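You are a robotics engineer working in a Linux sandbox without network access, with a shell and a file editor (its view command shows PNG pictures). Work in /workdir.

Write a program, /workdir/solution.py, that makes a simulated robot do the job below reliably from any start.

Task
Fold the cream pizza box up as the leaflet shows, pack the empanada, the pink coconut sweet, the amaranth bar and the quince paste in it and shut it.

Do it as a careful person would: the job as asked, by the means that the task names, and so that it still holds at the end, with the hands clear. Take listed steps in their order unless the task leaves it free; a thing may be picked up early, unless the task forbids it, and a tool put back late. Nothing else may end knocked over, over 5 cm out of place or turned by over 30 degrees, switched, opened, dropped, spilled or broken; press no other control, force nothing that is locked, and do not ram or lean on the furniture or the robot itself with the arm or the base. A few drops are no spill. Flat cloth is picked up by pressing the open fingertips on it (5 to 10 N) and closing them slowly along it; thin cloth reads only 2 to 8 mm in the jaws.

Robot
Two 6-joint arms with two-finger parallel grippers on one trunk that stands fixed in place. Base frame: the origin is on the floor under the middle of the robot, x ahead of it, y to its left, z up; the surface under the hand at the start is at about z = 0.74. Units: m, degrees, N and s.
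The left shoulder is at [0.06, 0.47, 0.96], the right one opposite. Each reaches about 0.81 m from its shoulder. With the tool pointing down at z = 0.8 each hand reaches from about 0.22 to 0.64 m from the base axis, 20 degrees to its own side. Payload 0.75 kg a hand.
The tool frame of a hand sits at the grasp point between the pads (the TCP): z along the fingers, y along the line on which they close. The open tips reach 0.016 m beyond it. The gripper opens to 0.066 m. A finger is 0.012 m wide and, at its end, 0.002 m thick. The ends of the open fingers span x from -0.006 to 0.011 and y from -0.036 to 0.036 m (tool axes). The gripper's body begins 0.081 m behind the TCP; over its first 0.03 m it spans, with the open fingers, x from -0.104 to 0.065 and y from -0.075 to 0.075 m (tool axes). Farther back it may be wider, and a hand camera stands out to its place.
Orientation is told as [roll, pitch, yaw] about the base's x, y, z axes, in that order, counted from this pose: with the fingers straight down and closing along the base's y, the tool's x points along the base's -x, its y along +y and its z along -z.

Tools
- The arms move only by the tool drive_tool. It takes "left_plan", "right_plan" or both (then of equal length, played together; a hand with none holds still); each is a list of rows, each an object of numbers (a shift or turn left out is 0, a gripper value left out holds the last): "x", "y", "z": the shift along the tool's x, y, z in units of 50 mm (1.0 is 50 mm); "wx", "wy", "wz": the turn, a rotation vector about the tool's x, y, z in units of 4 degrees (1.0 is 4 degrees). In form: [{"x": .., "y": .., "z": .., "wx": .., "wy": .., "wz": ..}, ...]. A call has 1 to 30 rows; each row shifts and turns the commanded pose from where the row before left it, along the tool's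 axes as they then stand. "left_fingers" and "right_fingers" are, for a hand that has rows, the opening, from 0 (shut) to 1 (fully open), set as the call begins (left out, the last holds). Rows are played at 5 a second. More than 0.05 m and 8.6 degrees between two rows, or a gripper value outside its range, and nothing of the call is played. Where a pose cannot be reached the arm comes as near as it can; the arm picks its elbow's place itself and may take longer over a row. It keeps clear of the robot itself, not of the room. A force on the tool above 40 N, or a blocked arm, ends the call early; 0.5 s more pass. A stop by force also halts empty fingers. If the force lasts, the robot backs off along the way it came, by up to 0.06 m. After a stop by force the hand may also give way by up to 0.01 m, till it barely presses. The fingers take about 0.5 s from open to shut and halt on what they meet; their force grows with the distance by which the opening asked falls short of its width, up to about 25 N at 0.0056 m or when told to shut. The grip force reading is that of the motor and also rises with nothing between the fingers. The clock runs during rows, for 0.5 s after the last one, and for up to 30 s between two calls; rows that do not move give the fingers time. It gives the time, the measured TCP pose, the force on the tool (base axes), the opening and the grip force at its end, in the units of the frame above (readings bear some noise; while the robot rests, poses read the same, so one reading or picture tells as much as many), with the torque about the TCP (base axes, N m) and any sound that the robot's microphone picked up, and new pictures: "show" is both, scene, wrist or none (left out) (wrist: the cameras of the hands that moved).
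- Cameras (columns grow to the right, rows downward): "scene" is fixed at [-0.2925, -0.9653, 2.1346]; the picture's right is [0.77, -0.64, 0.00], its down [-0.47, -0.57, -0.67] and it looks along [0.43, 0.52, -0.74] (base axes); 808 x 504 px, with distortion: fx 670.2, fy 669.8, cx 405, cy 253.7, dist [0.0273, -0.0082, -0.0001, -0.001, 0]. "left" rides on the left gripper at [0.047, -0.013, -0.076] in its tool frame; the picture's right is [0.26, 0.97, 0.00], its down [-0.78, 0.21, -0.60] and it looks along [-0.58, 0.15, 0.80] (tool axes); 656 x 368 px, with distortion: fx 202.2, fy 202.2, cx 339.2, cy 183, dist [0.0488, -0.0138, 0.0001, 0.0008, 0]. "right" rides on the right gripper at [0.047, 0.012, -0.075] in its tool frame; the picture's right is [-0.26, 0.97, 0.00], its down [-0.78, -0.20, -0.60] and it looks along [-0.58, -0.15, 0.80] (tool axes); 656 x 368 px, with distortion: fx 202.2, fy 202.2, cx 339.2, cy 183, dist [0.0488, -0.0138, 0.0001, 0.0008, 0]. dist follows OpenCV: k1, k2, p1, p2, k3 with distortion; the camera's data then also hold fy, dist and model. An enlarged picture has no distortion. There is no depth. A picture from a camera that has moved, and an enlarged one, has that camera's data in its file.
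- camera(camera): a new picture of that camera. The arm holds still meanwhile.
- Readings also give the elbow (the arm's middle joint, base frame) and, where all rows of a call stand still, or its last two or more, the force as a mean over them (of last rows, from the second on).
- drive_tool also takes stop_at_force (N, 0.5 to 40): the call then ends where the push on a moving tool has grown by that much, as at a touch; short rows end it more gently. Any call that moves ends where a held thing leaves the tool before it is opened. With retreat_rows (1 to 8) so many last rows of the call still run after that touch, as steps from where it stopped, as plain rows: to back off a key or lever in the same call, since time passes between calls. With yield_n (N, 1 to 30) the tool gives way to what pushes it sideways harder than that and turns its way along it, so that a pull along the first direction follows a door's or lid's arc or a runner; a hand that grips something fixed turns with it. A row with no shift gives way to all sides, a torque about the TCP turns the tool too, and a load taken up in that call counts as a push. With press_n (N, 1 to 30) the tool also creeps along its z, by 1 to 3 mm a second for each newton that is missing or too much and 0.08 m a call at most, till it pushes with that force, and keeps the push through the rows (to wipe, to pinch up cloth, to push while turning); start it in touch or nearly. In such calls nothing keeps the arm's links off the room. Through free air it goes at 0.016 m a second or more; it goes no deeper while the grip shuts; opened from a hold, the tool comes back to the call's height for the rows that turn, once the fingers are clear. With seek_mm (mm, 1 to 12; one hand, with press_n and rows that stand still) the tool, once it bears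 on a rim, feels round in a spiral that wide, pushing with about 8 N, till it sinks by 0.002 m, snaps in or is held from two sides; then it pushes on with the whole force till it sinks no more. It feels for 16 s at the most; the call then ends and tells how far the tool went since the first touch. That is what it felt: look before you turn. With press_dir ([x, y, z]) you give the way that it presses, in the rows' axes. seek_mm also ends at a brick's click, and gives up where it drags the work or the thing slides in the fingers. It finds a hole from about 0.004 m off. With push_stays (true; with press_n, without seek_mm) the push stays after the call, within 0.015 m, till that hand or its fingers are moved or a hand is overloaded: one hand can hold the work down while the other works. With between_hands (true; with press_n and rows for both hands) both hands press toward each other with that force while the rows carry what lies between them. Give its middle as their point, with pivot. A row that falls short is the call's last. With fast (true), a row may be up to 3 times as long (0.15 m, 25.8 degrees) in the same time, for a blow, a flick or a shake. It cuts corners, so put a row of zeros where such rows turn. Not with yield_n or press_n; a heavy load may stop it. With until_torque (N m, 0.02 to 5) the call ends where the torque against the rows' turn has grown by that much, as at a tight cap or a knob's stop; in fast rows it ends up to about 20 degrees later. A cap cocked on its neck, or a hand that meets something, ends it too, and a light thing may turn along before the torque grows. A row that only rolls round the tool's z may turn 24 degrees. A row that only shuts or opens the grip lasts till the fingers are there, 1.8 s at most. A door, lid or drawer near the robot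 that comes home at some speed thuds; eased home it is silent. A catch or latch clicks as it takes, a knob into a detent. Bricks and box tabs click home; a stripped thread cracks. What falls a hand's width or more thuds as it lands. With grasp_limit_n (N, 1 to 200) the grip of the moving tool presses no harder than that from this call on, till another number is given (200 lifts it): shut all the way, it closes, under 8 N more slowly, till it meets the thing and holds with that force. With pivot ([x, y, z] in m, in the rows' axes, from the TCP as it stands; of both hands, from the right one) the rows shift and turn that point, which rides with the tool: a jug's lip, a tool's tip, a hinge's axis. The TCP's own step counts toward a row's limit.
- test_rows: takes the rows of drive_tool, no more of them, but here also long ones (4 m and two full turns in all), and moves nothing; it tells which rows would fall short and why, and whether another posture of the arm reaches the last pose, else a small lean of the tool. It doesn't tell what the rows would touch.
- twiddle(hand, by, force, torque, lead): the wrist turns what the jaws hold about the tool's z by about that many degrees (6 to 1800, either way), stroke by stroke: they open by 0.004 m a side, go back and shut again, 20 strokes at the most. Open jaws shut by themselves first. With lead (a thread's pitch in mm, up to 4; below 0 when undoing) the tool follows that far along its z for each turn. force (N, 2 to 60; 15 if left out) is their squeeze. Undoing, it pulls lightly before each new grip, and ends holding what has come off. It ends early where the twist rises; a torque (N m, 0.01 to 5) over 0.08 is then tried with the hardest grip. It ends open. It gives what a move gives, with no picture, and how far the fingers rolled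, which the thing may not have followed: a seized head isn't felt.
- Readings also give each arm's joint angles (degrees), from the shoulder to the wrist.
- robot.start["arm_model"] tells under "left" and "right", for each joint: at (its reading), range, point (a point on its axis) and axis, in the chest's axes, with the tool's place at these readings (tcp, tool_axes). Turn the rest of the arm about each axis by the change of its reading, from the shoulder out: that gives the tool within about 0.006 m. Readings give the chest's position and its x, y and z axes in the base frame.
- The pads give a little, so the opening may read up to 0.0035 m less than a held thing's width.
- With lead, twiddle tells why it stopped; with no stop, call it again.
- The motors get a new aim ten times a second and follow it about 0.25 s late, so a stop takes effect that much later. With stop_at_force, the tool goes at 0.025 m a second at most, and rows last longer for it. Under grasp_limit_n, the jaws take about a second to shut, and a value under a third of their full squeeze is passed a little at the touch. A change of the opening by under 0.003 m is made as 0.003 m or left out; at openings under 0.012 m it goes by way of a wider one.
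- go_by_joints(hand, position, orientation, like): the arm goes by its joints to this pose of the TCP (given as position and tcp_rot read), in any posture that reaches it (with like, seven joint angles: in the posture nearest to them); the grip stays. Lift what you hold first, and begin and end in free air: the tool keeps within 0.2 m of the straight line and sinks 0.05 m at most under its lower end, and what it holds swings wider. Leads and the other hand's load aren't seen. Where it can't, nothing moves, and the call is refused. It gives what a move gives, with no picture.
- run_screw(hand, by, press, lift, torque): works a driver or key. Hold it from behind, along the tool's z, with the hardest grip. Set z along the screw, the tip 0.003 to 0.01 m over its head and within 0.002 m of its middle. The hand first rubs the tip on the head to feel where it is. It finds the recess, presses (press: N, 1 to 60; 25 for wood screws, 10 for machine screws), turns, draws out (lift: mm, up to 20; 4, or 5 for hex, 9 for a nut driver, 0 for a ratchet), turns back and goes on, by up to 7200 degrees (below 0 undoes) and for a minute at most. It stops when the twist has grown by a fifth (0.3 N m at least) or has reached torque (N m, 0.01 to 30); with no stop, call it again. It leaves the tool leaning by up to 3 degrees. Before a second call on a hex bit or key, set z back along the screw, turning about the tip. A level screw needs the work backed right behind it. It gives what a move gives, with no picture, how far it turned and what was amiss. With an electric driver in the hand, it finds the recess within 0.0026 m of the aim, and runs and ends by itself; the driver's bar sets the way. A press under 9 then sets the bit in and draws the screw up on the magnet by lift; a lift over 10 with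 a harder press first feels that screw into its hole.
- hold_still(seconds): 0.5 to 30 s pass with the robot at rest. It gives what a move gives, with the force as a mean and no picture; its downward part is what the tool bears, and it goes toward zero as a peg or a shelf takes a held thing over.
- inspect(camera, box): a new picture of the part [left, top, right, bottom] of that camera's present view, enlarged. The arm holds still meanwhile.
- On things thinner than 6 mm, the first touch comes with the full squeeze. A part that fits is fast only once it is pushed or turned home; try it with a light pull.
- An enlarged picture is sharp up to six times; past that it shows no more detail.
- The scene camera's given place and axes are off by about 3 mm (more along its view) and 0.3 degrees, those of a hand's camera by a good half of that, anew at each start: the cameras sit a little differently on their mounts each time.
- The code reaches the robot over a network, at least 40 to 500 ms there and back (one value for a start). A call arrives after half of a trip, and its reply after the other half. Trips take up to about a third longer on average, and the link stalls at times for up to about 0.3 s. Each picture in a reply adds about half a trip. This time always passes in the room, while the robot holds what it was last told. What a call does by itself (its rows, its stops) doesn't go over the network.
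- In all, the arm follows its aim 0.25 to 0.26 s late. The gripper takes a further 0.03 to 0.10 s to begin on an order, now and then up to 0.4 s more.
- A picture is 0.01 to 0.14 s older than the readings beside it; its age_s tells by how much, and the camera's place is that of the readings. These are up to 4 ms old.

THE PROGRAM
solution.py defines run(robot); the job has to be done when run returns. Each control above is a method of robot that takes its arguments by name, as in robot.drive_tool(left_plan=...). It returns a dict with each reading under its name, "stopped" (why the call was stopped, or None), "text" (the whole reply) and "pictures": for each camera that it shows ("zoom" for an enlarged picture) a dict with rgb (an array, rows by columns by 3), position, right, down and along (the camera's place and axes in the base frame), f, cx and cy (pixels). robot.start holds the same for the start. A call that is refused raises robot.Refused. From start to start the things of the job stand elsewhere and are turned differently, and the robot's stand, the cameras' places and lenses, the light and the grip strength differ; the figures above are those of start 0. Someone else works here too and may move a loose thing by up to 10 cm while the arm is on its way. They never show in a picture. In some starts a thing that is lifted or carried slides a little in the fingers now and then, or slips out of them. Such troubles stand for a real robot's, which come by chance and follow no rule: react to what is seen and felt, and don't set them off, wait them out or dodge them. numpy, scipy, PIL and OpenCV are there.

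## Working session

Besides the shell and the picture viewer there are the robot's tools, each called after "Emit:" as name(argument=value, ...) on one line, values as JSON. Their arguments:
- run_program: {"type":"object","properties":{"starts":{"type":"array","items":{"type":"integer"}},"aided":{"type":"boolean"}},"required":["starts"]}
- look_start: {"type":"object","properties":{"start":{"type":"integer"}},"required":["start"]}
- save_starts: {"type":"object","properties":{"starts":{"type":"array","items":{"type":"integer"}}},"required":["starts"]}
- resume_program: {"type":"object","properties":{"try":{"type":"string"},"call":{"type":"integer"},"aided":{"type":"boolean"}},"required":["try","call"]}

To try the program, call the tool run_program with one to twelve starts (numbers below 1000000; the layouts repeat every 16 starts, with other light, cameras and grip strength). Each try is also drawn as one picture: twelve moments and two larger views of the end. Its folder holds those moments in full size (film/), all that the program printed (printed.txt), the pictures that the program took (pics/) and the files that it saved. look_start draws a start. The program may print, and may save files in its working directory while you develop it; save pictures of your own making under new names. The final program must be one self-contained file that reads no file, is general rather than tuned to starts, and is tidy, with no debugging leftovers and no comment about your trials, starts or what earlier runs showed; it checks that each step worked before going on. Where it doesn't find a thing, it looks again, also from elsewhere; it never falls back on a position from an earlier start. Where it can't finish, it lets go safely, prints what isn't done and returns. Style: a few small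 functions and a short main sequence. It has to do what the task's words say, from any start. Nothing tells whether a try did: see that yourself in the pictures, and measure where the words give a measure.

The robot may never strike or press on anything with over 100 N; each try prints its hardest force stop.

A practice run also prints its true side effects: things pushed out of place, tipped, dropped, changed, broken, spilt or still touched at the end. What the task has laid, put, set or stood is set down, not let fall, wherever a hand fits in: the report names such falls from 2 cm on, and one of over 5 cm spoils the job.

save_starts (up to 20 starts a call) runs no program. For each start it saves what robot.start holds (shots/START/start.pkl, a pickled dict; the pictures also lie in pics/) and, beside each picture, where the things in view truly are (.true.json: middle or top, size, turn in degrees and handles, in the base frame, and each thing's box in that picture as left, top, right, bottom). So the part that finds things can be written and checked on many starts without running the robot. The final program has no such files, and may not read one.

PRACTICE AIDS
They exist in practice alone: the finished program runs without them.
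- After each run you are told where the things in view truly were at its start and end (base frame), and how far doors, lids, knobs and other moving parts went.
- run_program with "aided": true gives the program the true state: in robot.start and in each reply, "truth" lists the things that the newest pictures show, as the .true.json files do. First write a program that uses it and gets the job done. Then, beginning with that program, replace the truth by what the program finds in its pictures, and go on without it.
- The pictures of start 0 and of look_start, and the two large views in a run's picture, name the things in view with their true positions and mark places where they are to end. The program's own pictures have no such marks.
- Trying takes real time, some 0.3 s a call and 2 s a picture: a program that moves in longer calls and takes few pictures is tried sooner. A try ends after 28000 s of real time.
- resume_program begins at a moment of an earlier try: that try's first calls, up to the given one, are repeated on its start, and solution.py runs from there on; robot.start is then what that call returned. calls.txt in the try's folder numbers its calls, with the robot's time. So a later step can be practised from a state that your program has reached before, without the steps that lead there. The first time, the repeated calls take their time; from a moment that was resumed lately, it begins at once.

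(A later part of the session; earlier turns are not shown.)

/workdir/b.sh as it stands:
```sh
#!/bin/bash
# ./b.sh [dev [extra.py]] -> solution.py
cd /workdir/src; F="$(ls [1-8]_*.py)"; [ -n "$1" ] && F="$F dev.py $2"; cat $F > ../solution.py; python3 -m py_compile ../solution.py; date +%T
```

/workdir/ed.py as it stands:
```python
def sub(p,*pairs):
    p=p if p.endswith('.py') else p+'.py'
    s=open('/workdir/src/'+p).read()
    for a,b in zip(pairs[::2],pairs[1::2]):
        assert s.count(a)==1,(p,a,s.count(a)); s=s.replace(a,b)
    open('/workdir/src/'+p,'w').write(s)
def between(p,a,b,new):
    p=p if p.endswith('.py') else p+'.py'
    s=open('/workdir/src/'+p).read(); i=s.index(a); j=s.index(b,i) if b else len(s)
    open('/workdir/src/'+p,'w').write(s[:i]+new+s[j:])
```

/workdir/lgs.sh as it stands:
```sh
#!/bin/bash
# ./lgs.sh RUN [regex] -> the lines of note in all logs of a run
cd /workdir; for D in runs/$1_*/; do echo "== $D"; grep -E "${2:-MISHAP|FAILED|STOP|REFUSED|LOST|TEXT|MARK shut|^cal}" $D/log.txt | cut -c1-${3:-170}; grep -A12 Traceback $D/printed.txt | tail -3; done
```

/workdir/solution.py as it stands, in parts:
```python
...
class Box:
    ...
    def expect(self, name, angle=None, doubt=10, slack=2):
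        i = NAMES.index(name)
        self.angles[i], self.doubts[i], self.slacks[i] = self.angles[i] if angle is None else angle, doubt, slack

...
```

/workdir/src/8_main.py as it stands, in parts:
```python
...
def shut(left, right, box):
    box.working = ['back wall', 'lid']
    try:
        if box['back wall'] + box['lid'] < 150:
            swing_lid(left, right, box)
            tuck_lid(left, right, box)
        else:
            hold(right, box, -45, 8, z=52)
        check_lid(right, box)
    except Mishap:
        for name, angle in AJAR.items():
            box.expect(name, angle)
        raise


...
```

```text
truly, parts that move: cream pizza box left side turns from 90 (shut) to 0 (open) degrees: 0 at the start, 0 to 137.6 on the way, 89.2 at the end; cream pizza box left back ear turns from 90 (shut) to 0 (open) degrees: 0 at the start, -6.4 to 154.1 on the way, 89.5 at the end; cream pizza box left front ear turns from 90 (shut) to 0 (open) degrees: -0 at the start, -12.3 to 135.7 on the way, 89.6 at the end; cream pizza box back wall turns from 90 (shut) to 0 (open) degrees: -0 at the start, -0.1 to 90.5 on the way, 87.4 at the end; cream pizza box front wall turns from 90 (shut) to 0 (open) degrees: -0 at the start, -0.1 to 90.6 on the way, 89.4 at the end; cream pizza box left lid wing turns from 90 (shut) to 0 (open) degrees: 0 at the start, 0 to 155.3 on the way, 91.7 at the end; cream pizza box wall top turns from 90 (shut) to 0 (open) degrees: -0 at the start, -0 to 87.6 on the way, 85.4 at the end; cream pizza box inner wall turns from 90 (shut) to 0 (open) degrees: -0 at the start, -0.1 to 149.9 on the way, 93.7 at the end
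fold_front_ears: the right hand was stopped
shut: injected

start 93: the program ran to its end; ended at 1536 s after 930 calls; force stops 0; side effects: none; picture: runs/080_start93/film.png
truly, at the start (base frame, m): cream pizza box middle [0.435, 0.091, 0.741], turned 31.0 degrees; empanada middle [0.476, -0.284, 0.759], turned 117.0 degrees; cream pizza box inside top [0.434, 0.093, 0.743], turned 31.0 degrees; pink coconut sweet middle [0.549, -0.238, 0.759], turned 27.0 degrees; amaranth bar middle [0.597, -0.33, 0.758], turned 113.0 degrees; quince paste middle [0.525, -0.374, 0.758], turned 121.0 degrees; cream pizza box left side middle [0.344, 0.037, 0.741], turned to 0.0 degrees (shut 90.0, open 0.0); cream pizza box left front ear middle [0.402, -0.06, 0.741], turned to -0.0 degrees (shut 90.0, open 0.0); cream pizza box left back ear middle [0.287, 0.132, 0.741], turned to 0.0 degrees (shut 90.0, open 0.0); cream pizza box front wall middle [0.492, -0.004, 0.741], turned to -0.0 degrees (shut 90.0, open 0.0); cream pizza box wall top middle [0.506, -0.028, 0.741], turned to -0.0 degrees (shut 90.0, open 0.0); cream pizza box back wall middle [0.378, 0.187, 0.741], turned to -0.0 degrees (shut 90.0, open 0.0); cream pizza box inner wall middle [0.52, -0.052, 0.741], turned to 0.0 degrees (shut 90.0, open 0.0); sweets board middle [0.537, -0.306, 0.744], turned 27.0 degrees; cream pizza box right side middle [0.526, 0.146, 0.741], turned to -0.0 degrees (shut 90.0, open 0.0); cream pizza box right front ear middle [0.584, 0.049, 0.741], turned to -0.0 degrees (shut 90.0, open 0.0)
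truly, at the end (base frame, m): cream pizza box middle [0.391, -0.062, 0.741], turned 1.0 degrees; cream pizza box inside top [0.391, -0.061, 0.743], turned 1.0 degrees; cream pizza box wall top middle [0.393, -0.146, 0.791], turned to 84.1 degrees (shut 90.0, open 0.0); cream pizza box left front ear middle [0.34, -0.147, 0.766], turned to 89.6 degrees (shut 90.0, open 0.0); cream pizza box front wall middle [0.393, -0.149, 0.766], turned to 89.4 degrees (shut 90.0, open 0.0); cream pizza box inner wall middle [0.393, -0.142, 0.767], turned to 95.1 degrees (shut 90.0, open 0.0); cream pizza box lid flap middle [0.393, -0.138, 0.769], turned to 86.7 degrees (shut 90.0, open 0.0); cream pizza box lid middle [0.391, -0.055, 0.79], turned to 93.0 degrees (shut 90.0, open 0.0); cream pizza box left lid wing middle [0.315, -0.059, 0.771], turned to 93.1 degrees (shut 90.0, open 0.0); cream pizza box left side middle [0.31, -0.064, 0.766], turned to 89.5 degrees (shut 90.0, open 0.0); sweets board middle [0.537, -0.306, 0.744], turned 27.0 degrees; cream pizza box right lid wing middle [0.468, -0.057, 0.771], turned to 92.1 degrees (shut 90.0, open 0.0); cream pizza box right side middle [0.473, -0.061, 0.766], turned to 89.3 degrees (shut 90.0, open 0.0); cream pizza box back wall middle [0.39, 0.025, 0.766], turned to 87.5 degrees (shut 90.0, open 0.0)
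truly, parts that move: cream pizza box left side turns from 90 (shut) to 0 (open) degrees: 0 at the start, 0 to 140.3 on the way, 89.5 at the end; cream pizza box left front ear turns from 90 (shut) to 0 (open) degrees: -0 at the start, -27.1 to 138 on the way, 89.6 at the end; cream pizza box left back ear turns from 90 (shut) to 0 (open) degrees: 0 at the start, -12 to 154.1 on the way, 89.4 at the end; cream pizza box front wall turns from 90 (shut) to 0 (open) degrees: -0 at the start, -0.1 to 90.6 on the way, 89.4 at the end; cream pizza box wall top turns from 90 (shut) to 0 (open) degrees: -0 at the start, -0 to 85.9 on the way, 84.1 at the end; cream pizza box back wall turns from 90 (shut) to 0 (open) degrees: -0 at the start, -0.1 to 90.5 on the way, 87.5 at the end; cream pizza box inner wall turns from 90 (shut) to 0 (open) degrees: 0 at the start, 0 to 145.5 on the way, 95.1 at the end; cream pizza box right side turns from 90 (shut) to 0 (open) degrees: -0 at the start, -0 to 140.7 on the way, 89.3 at the end
shut: injected

start 98: the program ran to its end; ended at 1523 s after 835 calls; force stops 0; side effects: none; picture: runs/080_start98/film.png
truly, at the start (base frame, m): cream pizza box middle [0.419, 0.199, 0.741], turned -2.0 degrees; empanada middle [0.506, -0.229, 0.759], turned 39.0 degrees; cream pizza box inside top [0.419, 0.2, 0.743], turned -2.0 degrees; pink coconut sweet middle [0.566, -0.292, 0.759], turned -51.0 degrees; amaranth bar middle [0.486, -0.357, 0.758], turned 35.0 degrees; quince paste middle [0.428, -0.296, 0.758], turned 43.0 degrees; cream pizza box inner wall middle [0.413, 0.032, 0.741], turned to 0.0 degrees (shut 90.0, open 0.0); cream pizza box wall top middle [0.414, 0.06, 0.741], turned to -0.0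 degrees (shut 90.0, open 0.0); cream pizza box left front ear middle [0.309, 0.09, 0.741], turned to -0.0 degrees (shut 90.0, open 0.0); cream pizza box front wall middle [0.415, 0.088, 0.741], turned to -0.0 degrees (shut 90.0, open 0.0); cream pizza box right front ear middle [0.521, 0.083, 0.741], turned to -0.0 degrees (shut 90.0, open 0.0); cream pizza box left side middle [0.313, 0.203, 0.741], turned to 0.0 degrees (shut 90.0, open 0.0); sweets board middle [0.497, -0.294, 0.744], turned -51.0 degrees; cream pizza box right side middle [0.525, 0.195, 0.741], turned to 0.0 degrees (shut 90.0, open 0.0); cream pizza box left back ear middle [0.317, 0.313, 0.741], turned to 0.0 degrees (shut 90.0, open 0.0); cream pizza box back wall middle [0.423, 0.31, 0.741], turned to -0.0 degrees (shut 90.0, open 0.0)
truly, at the end (base frame, m): cream pizza box middle [0.403, -0.042, 0.741], turned 2.0 degrees; cream pizza box inside top [0.403, -0.04, 0.743], turned 2.0 degrees; cream pizza box wall top middle [0.406, -0.126, 0.791], turned to 85.8 degrees (shut 90.0, open 0.0); cream pizza box left front ear middle [0.354, -0.128, 0.766], turned to 89.6 degrees (shut 90.0, open 0.0); cream pizza box front wall middle [0.407, -0.129, 0.766], turned to 89.4 degrees (shut 90.0, open 0.0); cream pizza box inner wall middle [0.406, -0.122, 0.767], turned to 93.3 degrees (shut 90.0, open 0.0); sweets board middle [0.497, -0.294, 0.744], turned -51.0 degrees; cream pizza box lid middle [0.403, -0.035, 0.788], turned to 94.2 degrees (shut 90.0, open 0.0); cream pizza box left side middle [0.322, -0.045, 0.766], turned to 90.0 degrees (shut 90.0, open 0.0); cream pizza box left lid wing middle [0.327, -0.041, 0.769], turned to 92.1 degrees (shut 90.0, open 0.0); cream pizza box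 right side middle [0.485, -0.039, 0.766], turned to 89.8 degrees (shut 90.0, open 0.0); cream pizza box left back ear middle [0.346, 0.039, 0.766], turned to 89.4 degrees (shut 90.0, open 0.0); cream pizza box back wall middle [0.4, 0.045, 0.766], turned to 87.6 degrees (shut 90.0, open 0.0)
truly, parts that move: cream pizza box inner wall turns from 90 (shut) to 0 (open) degrees: 0 at the start, 0 to 142.2 on the way, 93.3 at the end; cream pizza box wall top turns from 90 (shut) to 0 (open) degrees: -0 at the start, -0 to 87.5 on the way, 85.8 at the end; cream pizza box left front ear turns from 90 (shut) to 0 (open) degrees: -0 at the start, -23.9 to 137.1 on the way, 89.6 at the end; cream pizza box front wall turns from 90 (shut) to 0 (open) degrees: -0 at the start, -0.1 to 90.6 on the way, 89.4 at the end; cream pizza box right front ear turns from 90 (shut) to 0 (open) degrees: -0 at the start, -30.1 to 136.8 on the way, 89.6 at the end; cream pizza box left side turns from 90 (shut) to 0 (open) degrees: 0 at the start, 0 to 140.9 on the way, 90 at the end; cream pizza box right side turns from 90 (shut) to 0 (open) degrees: 0 at the start, 0 to 141.7 on the way, 89.8 at the end; cream pizza box left back ear turns from 90 (shut) to 0 (open) degrees: 0 at the start, -13.3 to 151.9 on the way, 89.4 at the end
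shut: injected

start 142: the program ran to its end; ended at 1541 s after 903 calls; force stops 0; side effects: none; picture: runs/080_start142/film.png
truly, at the start (base frame, m): cream pizza box middle [0.423, 0.105, 0.741], turned -15.0 degrees; empanada middle [0.554, -0.321, 0.759], turned -60.0 degrees; cream pizza box inside top [0.423, 0.107, 0.743], turned -15.0 degrees; pink coconut sweet middle [0.482, -0.37, 0.759], turned -150.0 degrees; amaranth bar middle [0.432, -0.28, 0.758], turned -64.0 degrees; quince paste middle [0.501, -0.233, 0.758], turned -56.0 degrees; cream pizza box left front ear middle [0.291, 0.025, 0.741], turned to -0.0 degrees (shut 90.0, open 0.0); cream pizza box left side middle [0.321, 0.133, 0.741], turned to 0.0 degrees (shut 90.0, open 0.0); cream pizza box front wall middle [0.394, -0.002, 0.741], turned to -0.0 degrees (shut 90.0, open 0.0); cream pizza box wall top middle [0.386, -0.029, 0.741], turned to -0.0 degrees (shut 90.0, open 0.0); cream pizza box inner wall middle [0.379, -0.056, 0.741], turned to 0.0 degrees (shut 90.0, open 0.0); sweets board middle [0.492, -0.301, 0.744], turned -150.0 degrees; cream pizza box left back ear middle [0.35, 0.24, 0.741], turned to 0.0 degrees (shut 90.0, open 0.0); cream pizza box right front ear middle [0.496, -0.031, 0.741], turned to -0.0 degrees (shut 90.0, open 0.0); cream pizza box back wall middle [0.452, 0.212, 0.741], turned to -0.0 degrees (shut 90.0, open 0.0); cream pizza box right side middle [0.525, 0.077, 0.741], turned to 0.0 degrees (shut 90.0, open 0.0)
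truly, at the end (base frame, m): cream pizza box middle [0.389, -0.047, 0.741], turned -1.0 degrees; cream pizza box inside top [0.389, -0.045, 0.743], turned -1.0 degrees; cream pizza box wall top middle [0.388, -0.13, 0.791], turned to 88.0 degrees (shut 90.0, open 0.0); cream pizza box lid flap middle [0.388, -0.122, 0.773], turned to 87.8 degrees (shut 90.0, open 0.0); cream pizza box front wall middle [0.388, -0.134, 0.766], turned to 89.4 degrees (shut 90.0, open 0.0); cream pizza box inner wall middle [0.388, -0.127, 0.767], turned to 91.2 degrees (shut 90.0, open 0.0); cream pizza box lid middle [0.389, -0.04, 0.792], turned to 91.7 degrees (shut 90.0, open 0.0); cream pizza box left lid wing middle [0.313, -0.042, 0.773], turned to 91.1 degrees (shut 90.0, open 0.0); sweets board middle [0.494, -0.3, 0.744], turned -151.0 degrees; cream pizza box left side middle [0.308, -0.046, 0.766], turned to 89.4 degrees (shut 90.0, open 0.0); cream pizza box right lid wing middle [0.465, -0.044, 0.773], turned to 93.5 degrees (shut 90.0, open 0.0); cream pizza box right side middle [0.471, -0.048, 0.766], turned to 89.4 degrees (shut 90.0, open 0.0); cream pizza box left back ear middle [0.336, 0.037, 0.766], turned to 89.4 degrees (shut 90.0, open 0.0); cream pizza box back wall middle [0.39, 0.041, 0.766], turned to 87.4 degrees (shut 90.0, open 0.0); cream pizza box right back ear middle [0.445, 0.036, 0.766], turned to 89.4 degrees (shut 90.0, open 0.0)
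truly, parts that move: cream pizza box left front ear turns from 90 (shut) to 0 (open) degrees: -0 at the start, -24.8 to 138 on the way, 89.6 at the end; cream pizza box left side turns from 90 (shut) to 0 (open) degrees: 0 at the start, 0 to 141.7 on the way, 89.4 at the end; cream pizza box front wall turns from 90 (shut) to 0 (open) degrees: -0 at the start, -0.1 to 90.6 on the way, 89.4 at the end; cream pizza box wall top turns from 90 (shut) to 0 (open) degrees: -0 at the start, -0 to 89.7 on the way, 88 at the end; cream pizza box inner wall turns from 90 (shut) to 0 (open) degrees: 0 at the start, 0 to 141.8 on the way, 91.2 at the end; cream pizza box left back ear turns from 90 (shut) to 0 (open) degrees: 0 at the start, -14.9 to 151.7 on the way, 89.4 at the end; cream pizza box right front ear turns from 90 (shut) to 0 (open) degrees: -0 at the start, -27.9 to 139.1 on the way, 89.6 at the end; cream pizza box back wall turns from 90 (shut) to 0 (open) degrees: -0 at the start, -0.1 to 90.5 on the way, 87.4 at the end
shut: injected

start 143: the program ran to its end; ended at 1823 s after 892 calls; force stops 0; side effects: none; picture: runs/080_start143/film.png
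truly, at the start (base frame, m): cream pizza box middle [0.432, 0.029, 0.741], turned 24.0 degrees; empanada middle [0.419, -0.283, 0.759], turned 46.0 degrees; cream pizza box inside top [0.431, 0.03, 0.743], turned 24.0 degrees; pink coconut sweet middle [0.486, -0.339, 0.759], turned -44.0 degrees; amaranth bar middle [0.414, -0.413, 0.758], turned 42.0 degrees; quince paste middle [0.349, -0.359, 0.758], turned 50.0 degrees; cream pizza box left side middle [0.335, -0.015, 0.741], turned to 0.0 degrees (shut 90.0, open 0.0); cream pizza box left back ear middle [0.29, 0.086, 0.741], turned to 0.0 degrees (shut 90.0, open 0.0); cream pizza box left front ear middle [0.382, -0.117, 0.741], turned to -0.0 degrees (shut 90.0, open 0.0); cream pizza box back wall middle [0.386, 0.13, 0.741], turned to -0.0 degrees (shut 90.0, open 0.0); cream pizza box front wall middle [0.478, -0.073, 0.741], turned to -0.0 degrees (shut 90.0, open 0.0); sweets board middle [0.418, -0.349, 0.744], turned -44.0 degrees; cream pizza box wall top middle [0.489, -0.098, 0.741], turned to -0.0 degrees (shut 90.0, open 0.0); cream pizza box left lid wing middle [0.253, 0.19, 0.741], turned to 0.0 degrees (shut 90.0, open 0.0); cream pizza box inner wall middle [0.501, -0.123, 0.741], turned to 0.0 degrees (shut 90.0, open 0.0); cream pizza box lid middle [0.342, 0.227, 0.741], turned to -0.0 degrees (shut 90.0, open 0.0)
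truly, at the end (base frame, m): cream pizza box middle [0.392, -0.051, 0.741], turned 2.0 degrees; cream pizza box inside top [0.392, -0.05, 0.743], turned 2.0 degrees; cream pizza box wall top middle [0.395, -0.135, 0.791], turned to 87.6 degrees (shut 90.0, open 0.0); cream pizza box left front ear middle [0.342, -0.137, 0.766], turned to 89.6 degrees (shut 90.0, open 0.0); cream pizza box front wall middle [0.395, -0.138, 0.766], turned to 89.4 degrees (shut 90.0, open 0.0); cream pizza box lid flap middle [0.395, -0.127, 0.771], turned to 87.4 degrees (shut 90.0, open 0.0); cream pizza box inner wall middle [0.395, -0.131, 0.767], turned to 91.6 degrees (shut 90.0, open 0.0); sweets board middle [0.418, -0.349, 0.744], turned -44.0 degrees; cream pizza box left lid wing middle [0.316, -0.05, 0.772], turned to 93.0 degrees (shut 90.0, open 0.0); cream pizza box lid middle [0.392, -0.044, 0.791], turned to 92.2 degrees (shut 90.0, open 0.0); cream pizza box left side middle [0.31, -0.054, 0.766], turned to 89.2 degrees (shut 90.0, open 0.0); cream pizza box right lid wing middle [0.466, -0.045, 0.772], turned to 96.4 degrees (shut 90.0, open 0.0); cream pizza box right side middle [0.474, -0.048, 0.766], turned to 89.1 degrees (shut 90.0, open 0.0); cream pizza box left back ear middle [0.334, 0.03, 0.766], turned to 89.4 degrees (shut 90.0, open 0.0); cream pizza box back wall middle [0.388, 0.036, 0.766], turned to 87.4 degrees (shut 90.0, open 0.0)
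truly, parts that move: cream pizza box left side turns from 90 (shut) to 0 (open) degrees: 0 at the start, 0 to 140.2 on the way, 89.2 at the end; cream pizza box left back ear turns from 90 (shut) to 0 (open) degrees: 0 at the start, -11.7 to 151.2 on the way, 89.4 at the end; cream pizza box left front ear turns from 90 (shut) to 0 (open) degrees: -0 at the start, -22.4 to 135.5 on the way, 89.6 at the end; cream pizza box back wall turns from 90 (shut) to 0 (open) degrees: -0 at the start, -0.1 to 90.5 on the way, 87.4 at the end; cream pizza box front wall turns from 90 (shut) to 0 (open) degrees: -0 at the start, -0.1 to 90.6 on the way, 89.4 at the end; cream pizza box wall top turns from 90 (shut) to 0 (open) degrees: -0 at the start, -1 to 89.5 on the way, 87.6 at the end; cream pizza box left lid wing turns from 90 (shut) to 0 (open) degrees: 0 at the start, 0 to 156.5 on the way, 93 at the end; cream pizza box inner wall turns from 90 (shut) to 0 (open) degrees: 0 at the start, -0.1 to 146 on the way, 91.6 at the end
shut: injected

start 145: the program ran to its end; ended at 1769 s after 906 calls; force stops 0; side effects: none; picture: runs/080_start145/film.png
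truly, at the start (base frame, m): cream pizza box middle [0.428, 0.063, 0.741], turned 1.0 degrees; empanada middle [0.444, -0.359, 0.759], turned -163.0 degrees; cream pizza box inside top [0.428, 0.065, 0.743], turned 1.0 degrees; pink coconut sweet middle [0.413, -0.279, 0.759], turned 107.0 degrees; amaranth bar middle [0.512, -0.249, 0.758], turned -167.0 degrees; quince paste middle [0.542, -0.328, 0.758], turned -159.0 degrees; cream pizza box left front ear middle [0.323, -0.05, 0.741], turned to -0.0 degrees (shut 90.0, open 0.0); cream pizza box left side middle [0.322, 0.062, 0.741], turned to 0.0 degrees (shut 90.0, open 0.0); cream pizza box front wall middle [0.429, -0.048, 0.741], turned to -0.0 degrees (shut 90.0, open 0.0); cream pizza box wall top middle [0.429, -0.076, 0.741], turned to -0.0 degrees (shut 90.0, open 0.0); sweets board middle [0.478, -0.303, 0.744], turned 107.0 degrees; cream pizza box inner wall middle [0.43, -0.103, 0.741], turned to 0.0 degrees (shut 90.0, open 0.0); cream pizza box left back ear middle [0.321, 0.173, 0.741], turned to 0.0 degrees (shut 90.0, open 0.0); cream pizza box back wall middle [0.427, 0.175, 0.741], turned to -0.0 degrees (shut 90.0, open 0.0); cream pizza box right front ear middle [0.535, -0.048, 0.741], turned to -0.0 degrees (shut 90.0, open 0.0); cream pizza box right side middle [0.534, 0.065, 0.741], turned to 0.0 degrees (shut 90.0, open 0.0)
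truly, at the end (base frame, m): cream pizza box middle [0.402, -0.044, 0.741], turned 0.0 degrees; cream pizza box inside top [0.402, -0.042, 0.743], turned 0.0 degrees; cream pizza box wall top middle [0.402, -0.127, 0.791], turned to 88.0 degrees (shut 90.0, open 0.0); cream pizza box front wall middle [0.402, -0.13, 0.766], turned to 89.4 degrees (shut 90.0, open 0.0); cream pizza box inner wall middle [0.402, -0.123, 0.767], turned to 91.2 degrees (shut 90.0, open 0.0); cream pizza box lid flap middle [0.402, -0.119, 0.766], turned to 85.8 degrees (shut 90.0, open 0.0); sweets board middle [0.478, -0.303, 0.744], turned 106.0 degrees; cream pizza box lid middle [0.402, -0.037, 0.788], turned to 93.9 degrees (shut 90.0, open 0.0); cream pizza box left side middle [0.32, -0.044, 0.766], turned to 89.6 degrees (shut 90.0, open 0.0); cream pizza box left lid wing middle [0.325, -0.04, 0.769], turned to 92.6 degrees (shut 90.0, open 0.0); cream pizza box back wall middle [0.401, 0.044, 0.766], turned to 87.5 degrees (shut 90.0, open 0.0); cream pizza box right lid wing middle [0.477, -0.039, 0.769], turned to 95.5 degrees (shut 90.0, open 0.0); cream pizza box right side middle [0.483, -0.043, 0.766], turned to 89.4 degrees (shut 90.0, open 0.0); cream pizza box right back ear middle [0.455, 0.04, 0.766], turned to 89.5 degrees (shut 90.0, open 0.0)
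truly, parts that move: cream pizza box left front ear turns from 90 (shut) to 0 (open) degrees: -0 at the start, -18.5 to 137.2 on the way, 89.6 at the end; cream pizza box left side turns from 90 (shut) to 0 (open) degrees: 0 at the start, 0 to 141.7 on the way, 89.6 at the end; cream pizza box front wall turns from 90 (shut) to 0 (open) degrees: -0 at the start, -0.1 to 91.2 on the way, 89.4 at the end; cream pizza box wall top turns from 90 (shut) to 0 (open) degrees: -0 at the start, -0.3 to 90 on the way, 88 at the end; cream pizza box inner wall turns from 90 (shut) to 0 (open) degrees: 0 at the start, 0 to 147.1 on the way, 91.2 at the end; cream pizza box left back ear turns from 90 (shut) to 0 (open) degrees: 0 at the start, -14.9 to 151.1 on the way, 89.4 at the end; cream pizza box back wall turns from 90 (shut) to 0 (open) degrees: -0 at the start, -0.1 to 90.5 on the way, 87.5 at the end; cream pizza box right front ear turns from 90 (shut) to 0 (open) degrees: -0 at the start, -25 to 136.4 on the way, 89.6 at the end
shut: injected

start 147: the program ran to its end; ended at 1715 s after 1014 calls; force stops 0; side effects: none; picture: runs/080_start147/film.png
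truly, at the start (base frame, m): cream pizza box middle [0.431, 0.072, 0.741], turned 29.0 degrees; empanada middle [0.427, -0.345, 0.759], turned -157.0 degrees; cream pizza box inside top [0.43, 0.074, 0.743], turned 29.0 degrees; pink coconut sweet middle [0.387, -0.268, 0.759], turned 113.0 degrees; amaranth bar middle [0.482, -0.228, 0.758], turned -161.0 degrees; quince paste middle [0.521, -0.303, 0.758], turned -153.0 degrees; sweets board middle [0.454, -0.285, 0.744], turned 113.0 degrees; cream pizza box left side middle [0.338, 0.021, 0.741], turned to 0.0 degrees (shut 90.0, open 0.0); cream pizza box left back ear middle [0.285, 0.118, 0.741], turned to 0.0 degrees (shut 90.0, open 0.0); cream pizza box back wall middle [0.377, 0.17, 0.741], turned to -0.0 degrees (shut 90.0, open 0.0); cream pizza box left front ear middle [0.393, -0.078, 0.741], turned to -0.0 degrees (shut 90.0, open 0.0); cream pizza box left lid wing middle [0.24, 0.219, 0.741], turned to 0.0 degrees (shut 90.0, open 0.0); cream pizza box lid middle [0.326, 0.262, 0.741], turned to 0.0 degrees (shut 90.0, open 0.0); cream pizza box front wall middle [0.485, -0.025, 0.741], turned to -0.0 degrees (shut 90.0, open 0.0); cream pizza box wall top middle [0.498, -0.05, 0.741], turned to -0.0 degrees (shut 90.0, open 0.0); cream pizza box inner wall middle [0.512, -0.074, 0.741], turned to 0.0 degrees (shut 90.0, open 0.0)
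truly, at the end (base frame, m): cream pizza box middle [0.391, -0.064, 0.741], turned 1.0 degrees; cream pizza box inside top [0.391, -0.063, 0.743], turned 1.0 degrees; cream pizza box wall top middle [0.392, -0.148, 0.791], turned to 87.2 degrees (shut 90.0, open 0.0); cream pizza box left front ear middle [0.34, -0.149, 0.766], turned to 89.6 degrees (shut 90.0, open 0.0); cream pizza box front wall middle [0.393, -0.151, 0.766], turned to 89.4 degrees (shut 90.0, open 0.0); cream pizza box lid flap middle [0.392, -0.14, 0.77], turned to 87.0 degrees (shut 90.0, open 0.0); cream pizza box inner wall middle [0.392, -0.144, 0.767], turned to 91.9 degrees (shut 90.0, open 0.0); sweets board middle [0.454, -0.285, 0.744], turned 113.0 degrees; cream pizza box lid middle [0.391, -0.057, 0.79], turned to 92.7 degrees (shut 90.0, open 0.0); cream pizza box left lid wing middle [0.314, -0.062, 0.771], turned to 90.5 degrees (shut 90.0, open 0.0); cream pizza box left side middle [0.309, -0.066, 0.766], turned to 89.5 degrees (shut 90.0, open 0.0); cream pizza box right lid wing middle [0.467, -0.059, 0.771], turned to 91.3 degrees (shut 90.0, open 0.0); cream pizza box right side middle [0.473, -0.063, 0.766], turned to 89.3 degrees (shut 90.0, open 0.0); cream pizza box left back ear middle [0.335, 0.018, 0.766], turned to 89.4 degrees (shut 90.0, open 0.0); cream pizza box back wall middle [0.389, 0.023, 0.766], turned to 87.4 degrees (shut 90.0, open 0.0); pizza box leaflet middle [0.711, 0.233, 0.873], turned -87.0 degrees
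truly, parts that move: cream pizza box left side turns from 90 (shut) to 0 (open) degrees: 0 at the start, 0 to 138.4 on the way, 89.5 at the end; cream pizza box left back ear turns from 90 (shut) to 0 (open) degrees: 0 at the start, -8.1 to 154.2 on the way, 89.4 at the end; cream pizza box back wall turns from 90 (shut) to 0 (open) degrees: -0 at the start, -0.1 to 90.5 on the way, 87.4 at the end; cream pizza box left front ear turns from 90 (shut) to 0 (open) degrees: -0 at the start, -31.9 to 137.2 on the way, 89.6 at the end; cream pizza box left lid wing turns from 90 (shut) to 0 (open) degrees: 0 at the start, 0 to 155.3 on the way, 90.5 at the end; cream pizza box lid turns from 90 (shut) to 0 (open) degrees: 0 at the start, -0.7 to 92.7 on the way, 92.7 at the end; cream pizza box front wall turns from 90 (shut) to 0 (open) degrees: -0 at the start, -0.1 to 90.6 on the way, 89.4 at the end; cream pizza box wall top turns from 90 (shut) to 0 (open) degrees: -0 at the start, -0 to 89.2 on the way, 87.2 at the end
shut: injected
shut: the lid does not stay shut

start 148: the program ran to its end; ended at 1672 s after 876 calls; force stops 0; side effects: none; picture: runs/080_start148/film.png
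truly, at the start (base frame, m): cream pizza box middle [0.463, 0.035, 0.741], turned 4.0 degrees; empanada middle [0.485, -0.31, 0.759], turned -37.0 degrees; cream pizza box inside top [0.463, 0.037, 0.743], turned 4.0 degrees; pink coconut sweet middle [0.439, -0.384, 0.759], turned -127.0 degrees; amaranth bar middle [0.357, -0.323, 0.758], turned -41.0 degrees; quince paste middle [0.401, -0.251, 0.758], turned -33.0 degrees; cream pizza box left side middle [0.357, 0.027, 0.741], turned to 0.0 degrees (shut 90.0, open 0.0); cream pizza box left front ear middle [0.365, -0.085, 0.741], turned to -0.0 degrees (shut 90.0, open 0.0); cream pizza box left back ear middle [0.349, 0.138, 0.741], turned to 0.0 degrees (shut 90.0, open 0.0); sweets board middle [0.42, -0.317, 0.744], turned -127.0 degrees; cream pizza box front wall middle [0.471, -0.076, 0.741], turned to -0.0 degrees (shut 90.0, open 0.0); cream pizza box back wall middle [0.455, 0.146, 0.741], turned to -0.0 degrees (shut 90.0, open 0.0); cream pizza box wall top middle [0.473, -0.104, 0.741], turned to -0.0 degrees (shut 90.0, open 0.0); cream pizza box inner wall middle [0.475, -0.131, 0.741], turned to 0.0 degrees (shut 90.0, open 0.0); cream pizza box left lid wing middle [0.351, 0.248, 0.741], turned to 0.0 degrees (shut 90.0, open 0.0); cream pizza box right side middle [0.569, 0.043, 0.741], turned to 0.0 degrees (shut 90.0, open 0.0)
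truly, at the end (base frame, m): cream pizza box middle [0.394, -0.047, 0.741], turned 2.0 degrees; cream pizza box inside top [0.394, -0.045, 0.743], turned 2.0 degrees; cream pizza box wall top middle [0.397, -0.131, 0.791], turned to 87.7 degrees (shut 90.0, open 0.0); cream pizza box left front ear middle [0.345, -0.132, 0.766], turned to 89.6 degrees (shut 90.0, open 0.0); cream pizza box front wall middle [0.397, -0.134, 0.766], turned to 89.4 degrees (shut 90.0, open 0.0); cream pizza box inner wall middle [0.397, -0.127, 0.767], turned to 91.4 degrees (shut 90.0, open 0.0); cream pizza box lid flap middle [0.397, -0.122, 0.767], turned to 86.2 degrees (shut 90.0, open 0.0); sweets board middle [0.421, -0.317, 0.744], turned -127.0 degrees; cream pizza box lid middle [0.394, -0.04, 0.789], turned to 93.5 degrees (shut 90.0, open 0.0); cream pizza box left side middle [0.313, -0.05, 0.766], turned to 89.8 degrees (shut 90.0, open 0.0); cream pizza box left lid wing middle [0.318, -0.045, 0.77], turned to 93.7 degrees (shut 90.0, open 0.0); cream pizza box right lid wing middle [0.469, -0.04, 0.77], turned to 96.9 degrees (shut 90.0, open 0.0); cream pizza box left back ear middle [0.337, 0.035, 0.766], turned to 89.4 degrees (shut 90.0, open 0.0); cream pizza box right side middle [0.476, -0.044, 0.766], turned to 89.4 degrees (shut 90.0, open 0.0); cream pizza box back wall middle [0.391, 0.041, 0.766], turned to 87.5 degrees (shut 90.0, open 0.0)
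truly, parts that move: cream pizza box left side turns from 90 (shut) to 0 (open) degrees: 0 at the start, 0 to 140.6 on the way, 89.8 at the end; cream pizza box left front ear turns from 90 (shut) to 0 (open) degrees: -0 at the start, -20.6 to 138.3 on the way, 89.6 at the end; cream pizza box left back ear turns from 90 (shut) to 0 (open) degrees: 0 at the start, -12.7 to 153.1 on the way, 89.4 at the end; cream pizza box front wall turns from 90 (shut) to 0 (open) degrees: -0 at the start, -0.1 to 91 on the way, 89.4 at the end; cream pizza box back wall turns from 90 (shut) to 0 (open) degrees: -0 at the start, -0.1 to 90.5 on the way, 87.5 at the end; cream pizza box wall top turns from 90 (shut) to 0 (open) degrees: -0 at the start, -0 to 89.6 on the way, 87.7 at the end; cream pizza box inner wall turns from 90 (shut) to 0 (open) degrees: 0 at the start, 0 to 146.7 on the way, 91.4 at the end; cream pizza box left lid wing turns from 90 (shut) to 0 (open) degrees: 0 at the start, 0 to 158.3 on the way, 93.7 at the end
shut: injected

start 149: the program ran to its end; ended at 1536 s after 900 calls; force stops 1, the hardest at 40 N; side effects: none; picture: runs/080_start149/film.png
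truly, at the start (base frame, m): cream pizza box middle [0.449, 0.079, 0.741], turned 15.0 degrees; empanada middle [0.457, -0.247, 0.759], turned 40.0 degrees; cream pizza box inside top [0.449, 0.081, 0.743], turned 15.0 degrees; pink coconut sweet middle [0.517, -0.309, 0.759], turned -50.0 degrees; amaranth bar middle [0.438, -0.375, 0.758], turned 36.0 degrees; quince paste middle [0.379, -0.314, 0.758], turned 44.0 degrees; cream pizza box left side middle [0.347, 0.051, 0.741], turned to 0.0 degrees (shut 90.0, open 0.0); cream pizza box left front ear middle [0.377, -0.057, 0.741], turned to -0.0 degrees (shut 90.0, open 0.0); cream pizza box left back ear middle [0.318, 0.158, 0.741], turned to 0.0 degrees (shut 90.0, open 0.0); cream pizza box front wall middle [0.479, -0.028, 0.741], turned to -0.0 degrees (shut 90.0, open 0.0); cream pizza box wall top middle [0.486, -0.055, 0.741], turned to -0.0 degrees (shut 90.0, open 0.0); cream pizza box back wall middle [0.42, 0.186, 0.741], turned to -0.0 degrees (shut 90.0, open 0.0); cream pizza box inner wall middle [0.493, -0.082, 0.741], turned to 0.0 degrees (shut 90.0, open 0.0); sweets board middle [0.448, -0.312, 0.744], turned -50.0 degrees; cream pizza box right side middle [0.552, 0.107, 0.741], turned to 0.0 degrees (shut 90.0, open 0.0); cream pizza box right front ear middle [0.581, -0.001, 0.741], turned to -0.0 degrees (shut 90.0, open 0.0)
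truly, at the end (base frame, m): cream pizza box middle [0.407, -0.053, 0.741], turned 2.0 degrees; cream pizza box wall top middle [0.409, -0.136, 0.791], turned to 86.9 degrees (shut 90.0, open 0.0); cream pizza box left front ear middle [0.357, -0.137, 0.766], turned to 89.6 degrees (shut 90.0, open 0.0); cream pizza box front wall middle [0.409, -0.139, 0.766], turned to 89.4 degrees (shut 90.0, open 0.0); cream pizza box inner wall middle [0.409, -0.132, 0.767], turned to 92.3 degrees (shut 90.0, open 0.0); cream pizza box lid flap middle [0.409, -0.128, 0.769], turned to 86.5 degrees (shut 90.0, open 0.0); sweets board middle [0.45, -0.312, 0.744], turned -51.0 degrees; cream pizza box left lid wing middle [0.331, -0.051, 0.771], turned to 92.7 degrees (shut 90.0, open 0.0); cream pizza box lid middle [0.407, -0.045, 0.79], turned to 93.2 degrees (shut 90.0, open 0.0); cream pizza box left side middle [0.325, -0.055, 0.766], turned to 89.3 degrees (shut 90.0, open 0.0); cream pizza box right lid wing middle [0.482, -0.046, 0.771], turned to 95.7 degrees (shut 90.0, open 0.0); cream pizza box right side middle [0.489, -0.05, 0.766], turned to 89.3 degrees (shut 90.0, open 0.0); cream pizza box left back ear middle [0.35, 0.029, 0.766], turned to 89.4 degrees (shut 90.0, open 0.0); cream pizza box back wall middle [0.404, 0.035, 0.766], turned to 87.5 degrees (shut 90.0, open 0.0); cream pizza box right back ear middle [0.459, 0.033, 0.766], turned to 89.4 degrees (shut 90.0, open 0.0)
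truly, parts that move: cream pizza box left side turns from 90 (shut) to 0 (open) degrees: 0 at the start, 0 to 141.8 on the way, 89.3 at the end; cream pizza box left front ear turns from 90 (shut) to 0 (open) degrees: -0 at the start, -22.7 to 136.8 on the way, 89.6 at the end; cream pizza box left back ear turns from 90 (shut) to 0 (open) degrees: 0 at the start, -15.2 to 151.5 on the way, 89.4 at the end; cream pizza box front wall turns from 90 (shut) to 0 (open) degrees: -0 at the start, -0.1 to 90.6 on the way, 89.4 at the end; cream pizza box wall top turns from 90 (shut) to 0 (open) degrees: -0 at the start, -0 to 88.7 on the way, 86.9 at the end; cream pizza box back wall turns from 90 (shut) to 0 (open) degrees: -0 at the start, -0.1 to 90.5 on the way, 87.5 at the end; cream pizza box inner wall turns from 90 (shut) to 0 (open) degrees: 0 at the start, 0 to 143.4 on the way, 92.3 at the end; cream pizza box right side turns from 90 (shut) to 0 (open) degrees: 0 at the start, 0 to 140.8 on the way, 89.3 at the end
fold_sides: the left hand was stopped
shut: injected

start 150: the program ran to its end; ended at 1571 s after 840 calls; force stops 1, the hardest at 40 N; side effects: none; picture: runs/080_start150/film.png
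truly, at the start (base frame, m): cream pizza box middle [0.402, 0.051, 0.741], turned 5.0 degrees; empanada middle [0.54, -0.337, 0.759], turned -75.0 degrees; cream pizza box inside top [0.402, 0.053, 0.743], turned 5.0 degrees; pink coconut sweet middle [0.458, -0.366, 0.759], turned -165.0 degrees; amaranth bar middle [0.431, -0.267, 0.758], turned -79.0 degrees; quince paste middle [0.51, -0.238, 0.758], turned -71.0 degrees; sweets board middle [0.484, -0.302, 0.744], turned -165.0 degrees; cream pizza box left side middle [0.296, 0.042, 0.741], turned to 0.0 degrees (shut 90.0, open 0.0); cream pizza box left front ear middle [0.306, -0.07, 0.741], turned to -0.0 degrees (shut 90.0, open 0.0); cream pizza box left back ear middle [0.287, 0.152, 0.741], turned to 0.0 degrees (shut 90.0, open 0.0); cream pizza box inner wall middle [0.417, -0.115, 0.741], turned to 0.0 degrees (shut 90.0, open 0.0); cream pizza box front wall middle [0.412, -0.06, 0.741], turned to -0.0 degrees (shut 90.0, open 0.0); cream pizza box back wall middle [0.392, 0.162, 0.741], turned to -0.0 degrees (shut 90.0, open 0.0); cream pizza box wall top middle [0.414, -0.088, 0.741], turned to -0.0 degrees (shut 90.0, open 0.0); cream pizza box left lid wing middle [0.287, 0.262, 0.741], turned to 0.0 degrees (shut 90.0, open 0.0); cream pizza box right side middle [0.508, 0.06, 0.741], turned to 0.0 degrees (shut 90.0, open 0.0)
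truly, at the end (base frame, m): cream pizza box middle [0.383, -0.053, 0.741], turned 0.0 degrees; cream pizza box wall top middle [0.383, -0.137, 0.791], turned to 85.7 degrees (shut 90.0, open 0.0); cream pizza box left front ear middle [0.33, -0.137, 0.766], turned to 89.6 degrees (shut 90.0, open 0.0); cream pizza box front wall middle [0.383, -0.14, 0.766], turned to 89.4 degrees (shut 90.0, open 0.0); cream pizza box inner wall middle [0.383, -0.133, 0.767], turned to 93.4 degrees (shut 90.0, open 0.0); cream pizza box lid flap middle [0.383, -0.129, 0.768], turned to 86.3 degrees (shut 90.0, open 0.0); cream pizza box lid middle [0.383, -0.046, 0.789], turned to 93.5 degrees (shut 90.0, open 0.0); cream pizza box left lid wing middle [0.307, -0.049, 0.77], turned to 92.4 degrees (shut 90.0, open 0.0); cream pizza box left side middle [0.301, -0.053, 0.766], turned to 89.6 degrees (shut 90.0, open 0.0); sweets board middle [0.485, -0.302, 0.744], turned -165.0 degrees; cream pizza box right side middle [0.465, -0.054, 0.766], turned to 89.4 degrees (shut 90.0, open 0.0); cream pizza box left back ear middle [0.329, 0.03, 0.766], turned to 89.4 degrees (shut 90.0, open 0.0); cream pizza box back wall middle [0.383, 0.034, 0.766], turned to 87.5 degrees (shut 90.0, open 0.0)
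truly, parts that move: cream pizza box left side turns from 90 (shut) to 0 (open) degrees: 0 at the start, 0 to 139.9 on the way, 89.6 at the end; cream pizza box left front ear turns from 90 (shut) to 0 (open) degrees: -0 at the start, -24.5 to 135.6 on the way, 89.6 at the end; cream pizza box left back ear turns from 90 (shut) to 0 (open) degrees: 0 at the start, -11.2 to 150.7 on the way, 89.4 at the end; cream pizza box inner wall turns from 90 (shut) to 0 (open) degrees: 0 at the start, 0 to 147.8 on the way, 93.4 at the end; cream pizza box front wall turns from 90 (shut) to 0 (open) degrees: -0 at the start, -0.1 to 90.6 on the way, 89.4 at the end; cream pizza box back wall turns from 90 (shut) to 0 (open) degrees: -0 at the start, -0.1 to 90.5 on the way, 87.5 at the end; cream pizza box wall top turns from 90 (shut) to 0 (open) degrees: -0 at the start, -0.9 to 87.6 on the way, 85.7 at the end; cream pizza box left lid wing turns from 90 (shut) to 0 (open) degrees: 0 at the start, 0 to 156.2 on the way, 92.4 at the end
shut: injected
```

```bash
cd /workdir; ./lgs.sh 080 'MISHAP|FAILED|STOP.*force|REFUSED|BLOCKED|INJECT|FOODS' 170 | grep -v "^MISHAP injected"; sed -n '/^MARK pack/,$p' runs/080_start147/log.txt | cut -c1-160
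```

```text
== runs/080_start142/
FOODS empa [-33  35   3] y90 t0; amar [29 37  3] y-89 t0; pink [-29 -33   3] y-61 t0; quin [ 30 -37   3] y91 t0;
INJECT 3
== runs/080_start143/
FOODS empa [-34  38   3] y92 t0; amar [27 41  3] y93 t0; pink [-30 -32   3] y48 t0; quin [ 28 -32   3] y92 t0;
INJECT 2
== runs/080_start145/
FOODS empa [-32  35   3] y-89 t0; amar [32 38  3] y-89 t0; pink [-29 -31   3] y-161 t0; quin [ 31 -34   3] y-90 t0;
INJECT 2
== runs/080_start147/
FOODS empa [-36  34   3] y-88 t0; amar [29 41  3] y-88 t0; pink [-29 -31   3] y-154 t0; quin [ 30 -31   3] y-88 t0;
INJECT 0
MISHAP the lid does not stay shut check_lid:1535<shut:1546 FW89 WT87 IW92 BW50 LID49 LF58 SL90 FL90 BL89 WL90 SR89 FR90 BR88 WR91
== runs/080_start148/
FOODS empa [-34  37   3] y93 t0; amar [31 34  3] y92 t0; pink [-27 -34   3] y-33 t0; quin [ 32 -35   3] y92 t0;
INJECT 1
== runs/080_start149/
  STOP crimp:SL stopped in row 3 (left hand): the force on the tool passed its limit a
MISHAP the left hand was stopped play:260<move:251<crimp:902<bend:1419<fold_sides:1444 SR13
FOODS empa [-34  38   3] y92 t0; amar [29 39  3] y92 t0; pink [-28 -33   3] y41 t0; quin [ 32 -33   3] y92 t0;
INJECT 1
== runs/080_start150/
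  STOP press_front stopped in row 3 (left hand): the force on the tool passed its limit a
FOODS empa [-32  32   3] y-89 t0; amar [31 39  3] y-91 t0; pink [-28 -33   3] y-73 t0; quin [ 31 -34   3] y-90 t0;
INJECT 1
== runs/080_start90/
FOODS empa [-35  37   3] y-91 t0; amar [27 40  3] y-91 t0; pink [-29 -29   3] y151 t0; quin [ 29 -29   3] y-91 t0;
INJECT 1
== runs/080_start91/
  STOP crimp:IW stopped in row 4 (right hand): the force on the tool passed its limit 
MISHAP the right hand was stopped play:260<move:251<crimp:902<bend:1419<fold_front_ears:1459 WT9 IW32 SL72 BL67 SR76 FR-8 BR67
FOODS empa [-32  39   3] y-84 t0; amar [30 37  3] y-86 t0; pink [-29 -34   3] y-177 t0; quin [ 32 -33   3] y-86 t0;
INJECT 0
== runs/080_start93/
FOODS empa [-34  37   3] y90 t0; amar [30 40  3] y91 t0; pink [-28 -35   3] y119 t0; quin [ 31 -38   3] y-89 t0;
INJECT 2
== runs/080_start96/
FOODS empa [-35  36   3] y-86 t0; amar [29 39  3] y-87 t0; pink [-30 -32   3] y-94 t0; quin [ 29 -37   3] y-88 t0;
INJECT 3
== runs/080_start98/
FOODS empa [-33  37   3] y90 t0; amar [32 41  3] y93 t0; pink [-26 -33   3] y43 t0; quin [ 33 -34   3] y92 t0;
INJECT 1
MARK pack 1437.3 [391. -48.] 2 FW89 WT88 IW92 BW43 LID7 LF63 SL90 FL90 BL88 WL92 SR89 FR90 BR90 WR93 41:40
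FOODS empa [-36  34   3] y-88 t0; amar [29 41  3] y-88 t0; pink [-29 -31   3] y-154 t0; quin [ 30 -31   3] y-88 t0;
135 hold  | OFF [ 1 -4  0]
INJECT 0
MISHAP injected tuck_lid:1759<shut:1543 FW89 WT87 IW92 BW90 LID70 LF63 SL90 FL90 BL90 WL92 SR89 FR90 BR90 WR93
137 find:LID BW50 LID39 | OFF [1 1 0] BW-12 LID+6 LF+20 WR+15
138 hold  | OFF [ 2 -3  1] LID+10 LF+20
139 raise_lid  | OFF [ 1 -6  0] LID+9 LF+20 WR+15
140 tuck_lid BW90 LID71 | OFF [  0 -11   0] LF+17 WR+15
141 check_lid:LF BW50 LID49 LF58 | OFF [-22  -3   1] BW+46 LID+42 LF+28 BR+7 WR+17
142 packed empa 0.90 [1 1 0 0] [-35  35   3] -88
143 packed amar 0.66 [ 1 -2  0  0] [29 41  3] -88
144 packed pink 0.94 [0 2 0 0] [-29 -31   3] -155
145 packed quin 0.00 None [ 31 -31   3] -88
MISHAP the lid does not stay shut check_lid:1535<shut:1546 FW89 WT87 IW92 BW50 LID49 LF58 SL90 FL90 BL89 WL90 SR89 FR90 BR88 WR91
146 find:LID  moved [22  3 -1] | OFF [1 0 0] WR+17
148 raise_lid  | OFF [1 1 0] WR+17
149 tuck_lid BW87 LID73 | OFF [0 1 0] WR+17
150 check_lid:LF LID93 LF87 | OFF [-1 -2  0] WR+17
151 packed empa 0.29 None [-35  35   3] -89
152 packed amar 0.08 None [29 42  3] -89
153 packed pink 0.09 None [-30 -30   3] -155
154 packed quin 0.00 None [ 30 -30   3] -89
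MARK shut 1695.4 [391. -64.] 1 FW89 WT87 IW92 BW87 LID93 LF87 SL90 FL90 BL89 WL90 SR89 FR90 BR89 WR91 48:31
END FW89 WT87 IW92 BW87 LID93 LF87 SL90 FL90 BL89 WL90 SR89 FR90 BR89 WR91
```

```bash
cd /workdir && grep -h "tuck_lid.*OFF" runs/080_*/log.txt | cut -c1-100 | head -30; cp -r src tmp/src_080; ./b.sh; grep -n "truth\|open(\|pickle\|import" solution.py; python3 -m pyflakes solution.py 2>&1 | head; wc -l solution.py; awk 'length>135' solution.py | wc -l
```

```text
130 tuck_lid BW89 LID70 | OFF [ 0 -8  0] LF+31 WR+6
132 tuck_lid BW90 LID71 moved [0 5 0] | OFF [  0 -10   0] LF+15 WL+9 WR+11
140 tuck_lid BW90 LID71 | OFF [  0 -11   0] LF+17 WR+15
149 tuck_lid BW87 LID73 | OFF [0 1 0] WR+17
125 tuck_lid BW90 LID71 | OFF [ 0 -1  0] WR+11
152 tuck_lid BW90 LID70 | OFF [ 0 -6  1] LF+7
137 tuck_lid BW90 LID73 | OFF [  0 -12   0] LF+22 WL+7 WR+9
07:53:04
7:import re
8:from collections import namedtuple
9:from contextlib import suppress
10:from copy import deepcopy
11:from itertools import product
13:import cv2
14:import numpy as np
15:from scipy.optimize import least_squares
16:from scipy.spatial.transform import Rotation
python3.13: No module named pyflakes
1594 solution.py
0
```

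```bash
cd /workdir && cat > tmp/e.py <<'EOF'
from ed import *
sub('8_main.py', "            box.expect(name, angle)\n        raise", "            box.expect(name, angle, 1, 0.5)\n        raise")
EOF
PYTHONPATH=. python3 tmp/e.py && ./b.sh && rm -rf runs/071* runs/074*/data && md5sum solution.py
```

```text
07:53:11
9abae3d15db4852acde02c9852ecf084  solution.py
```

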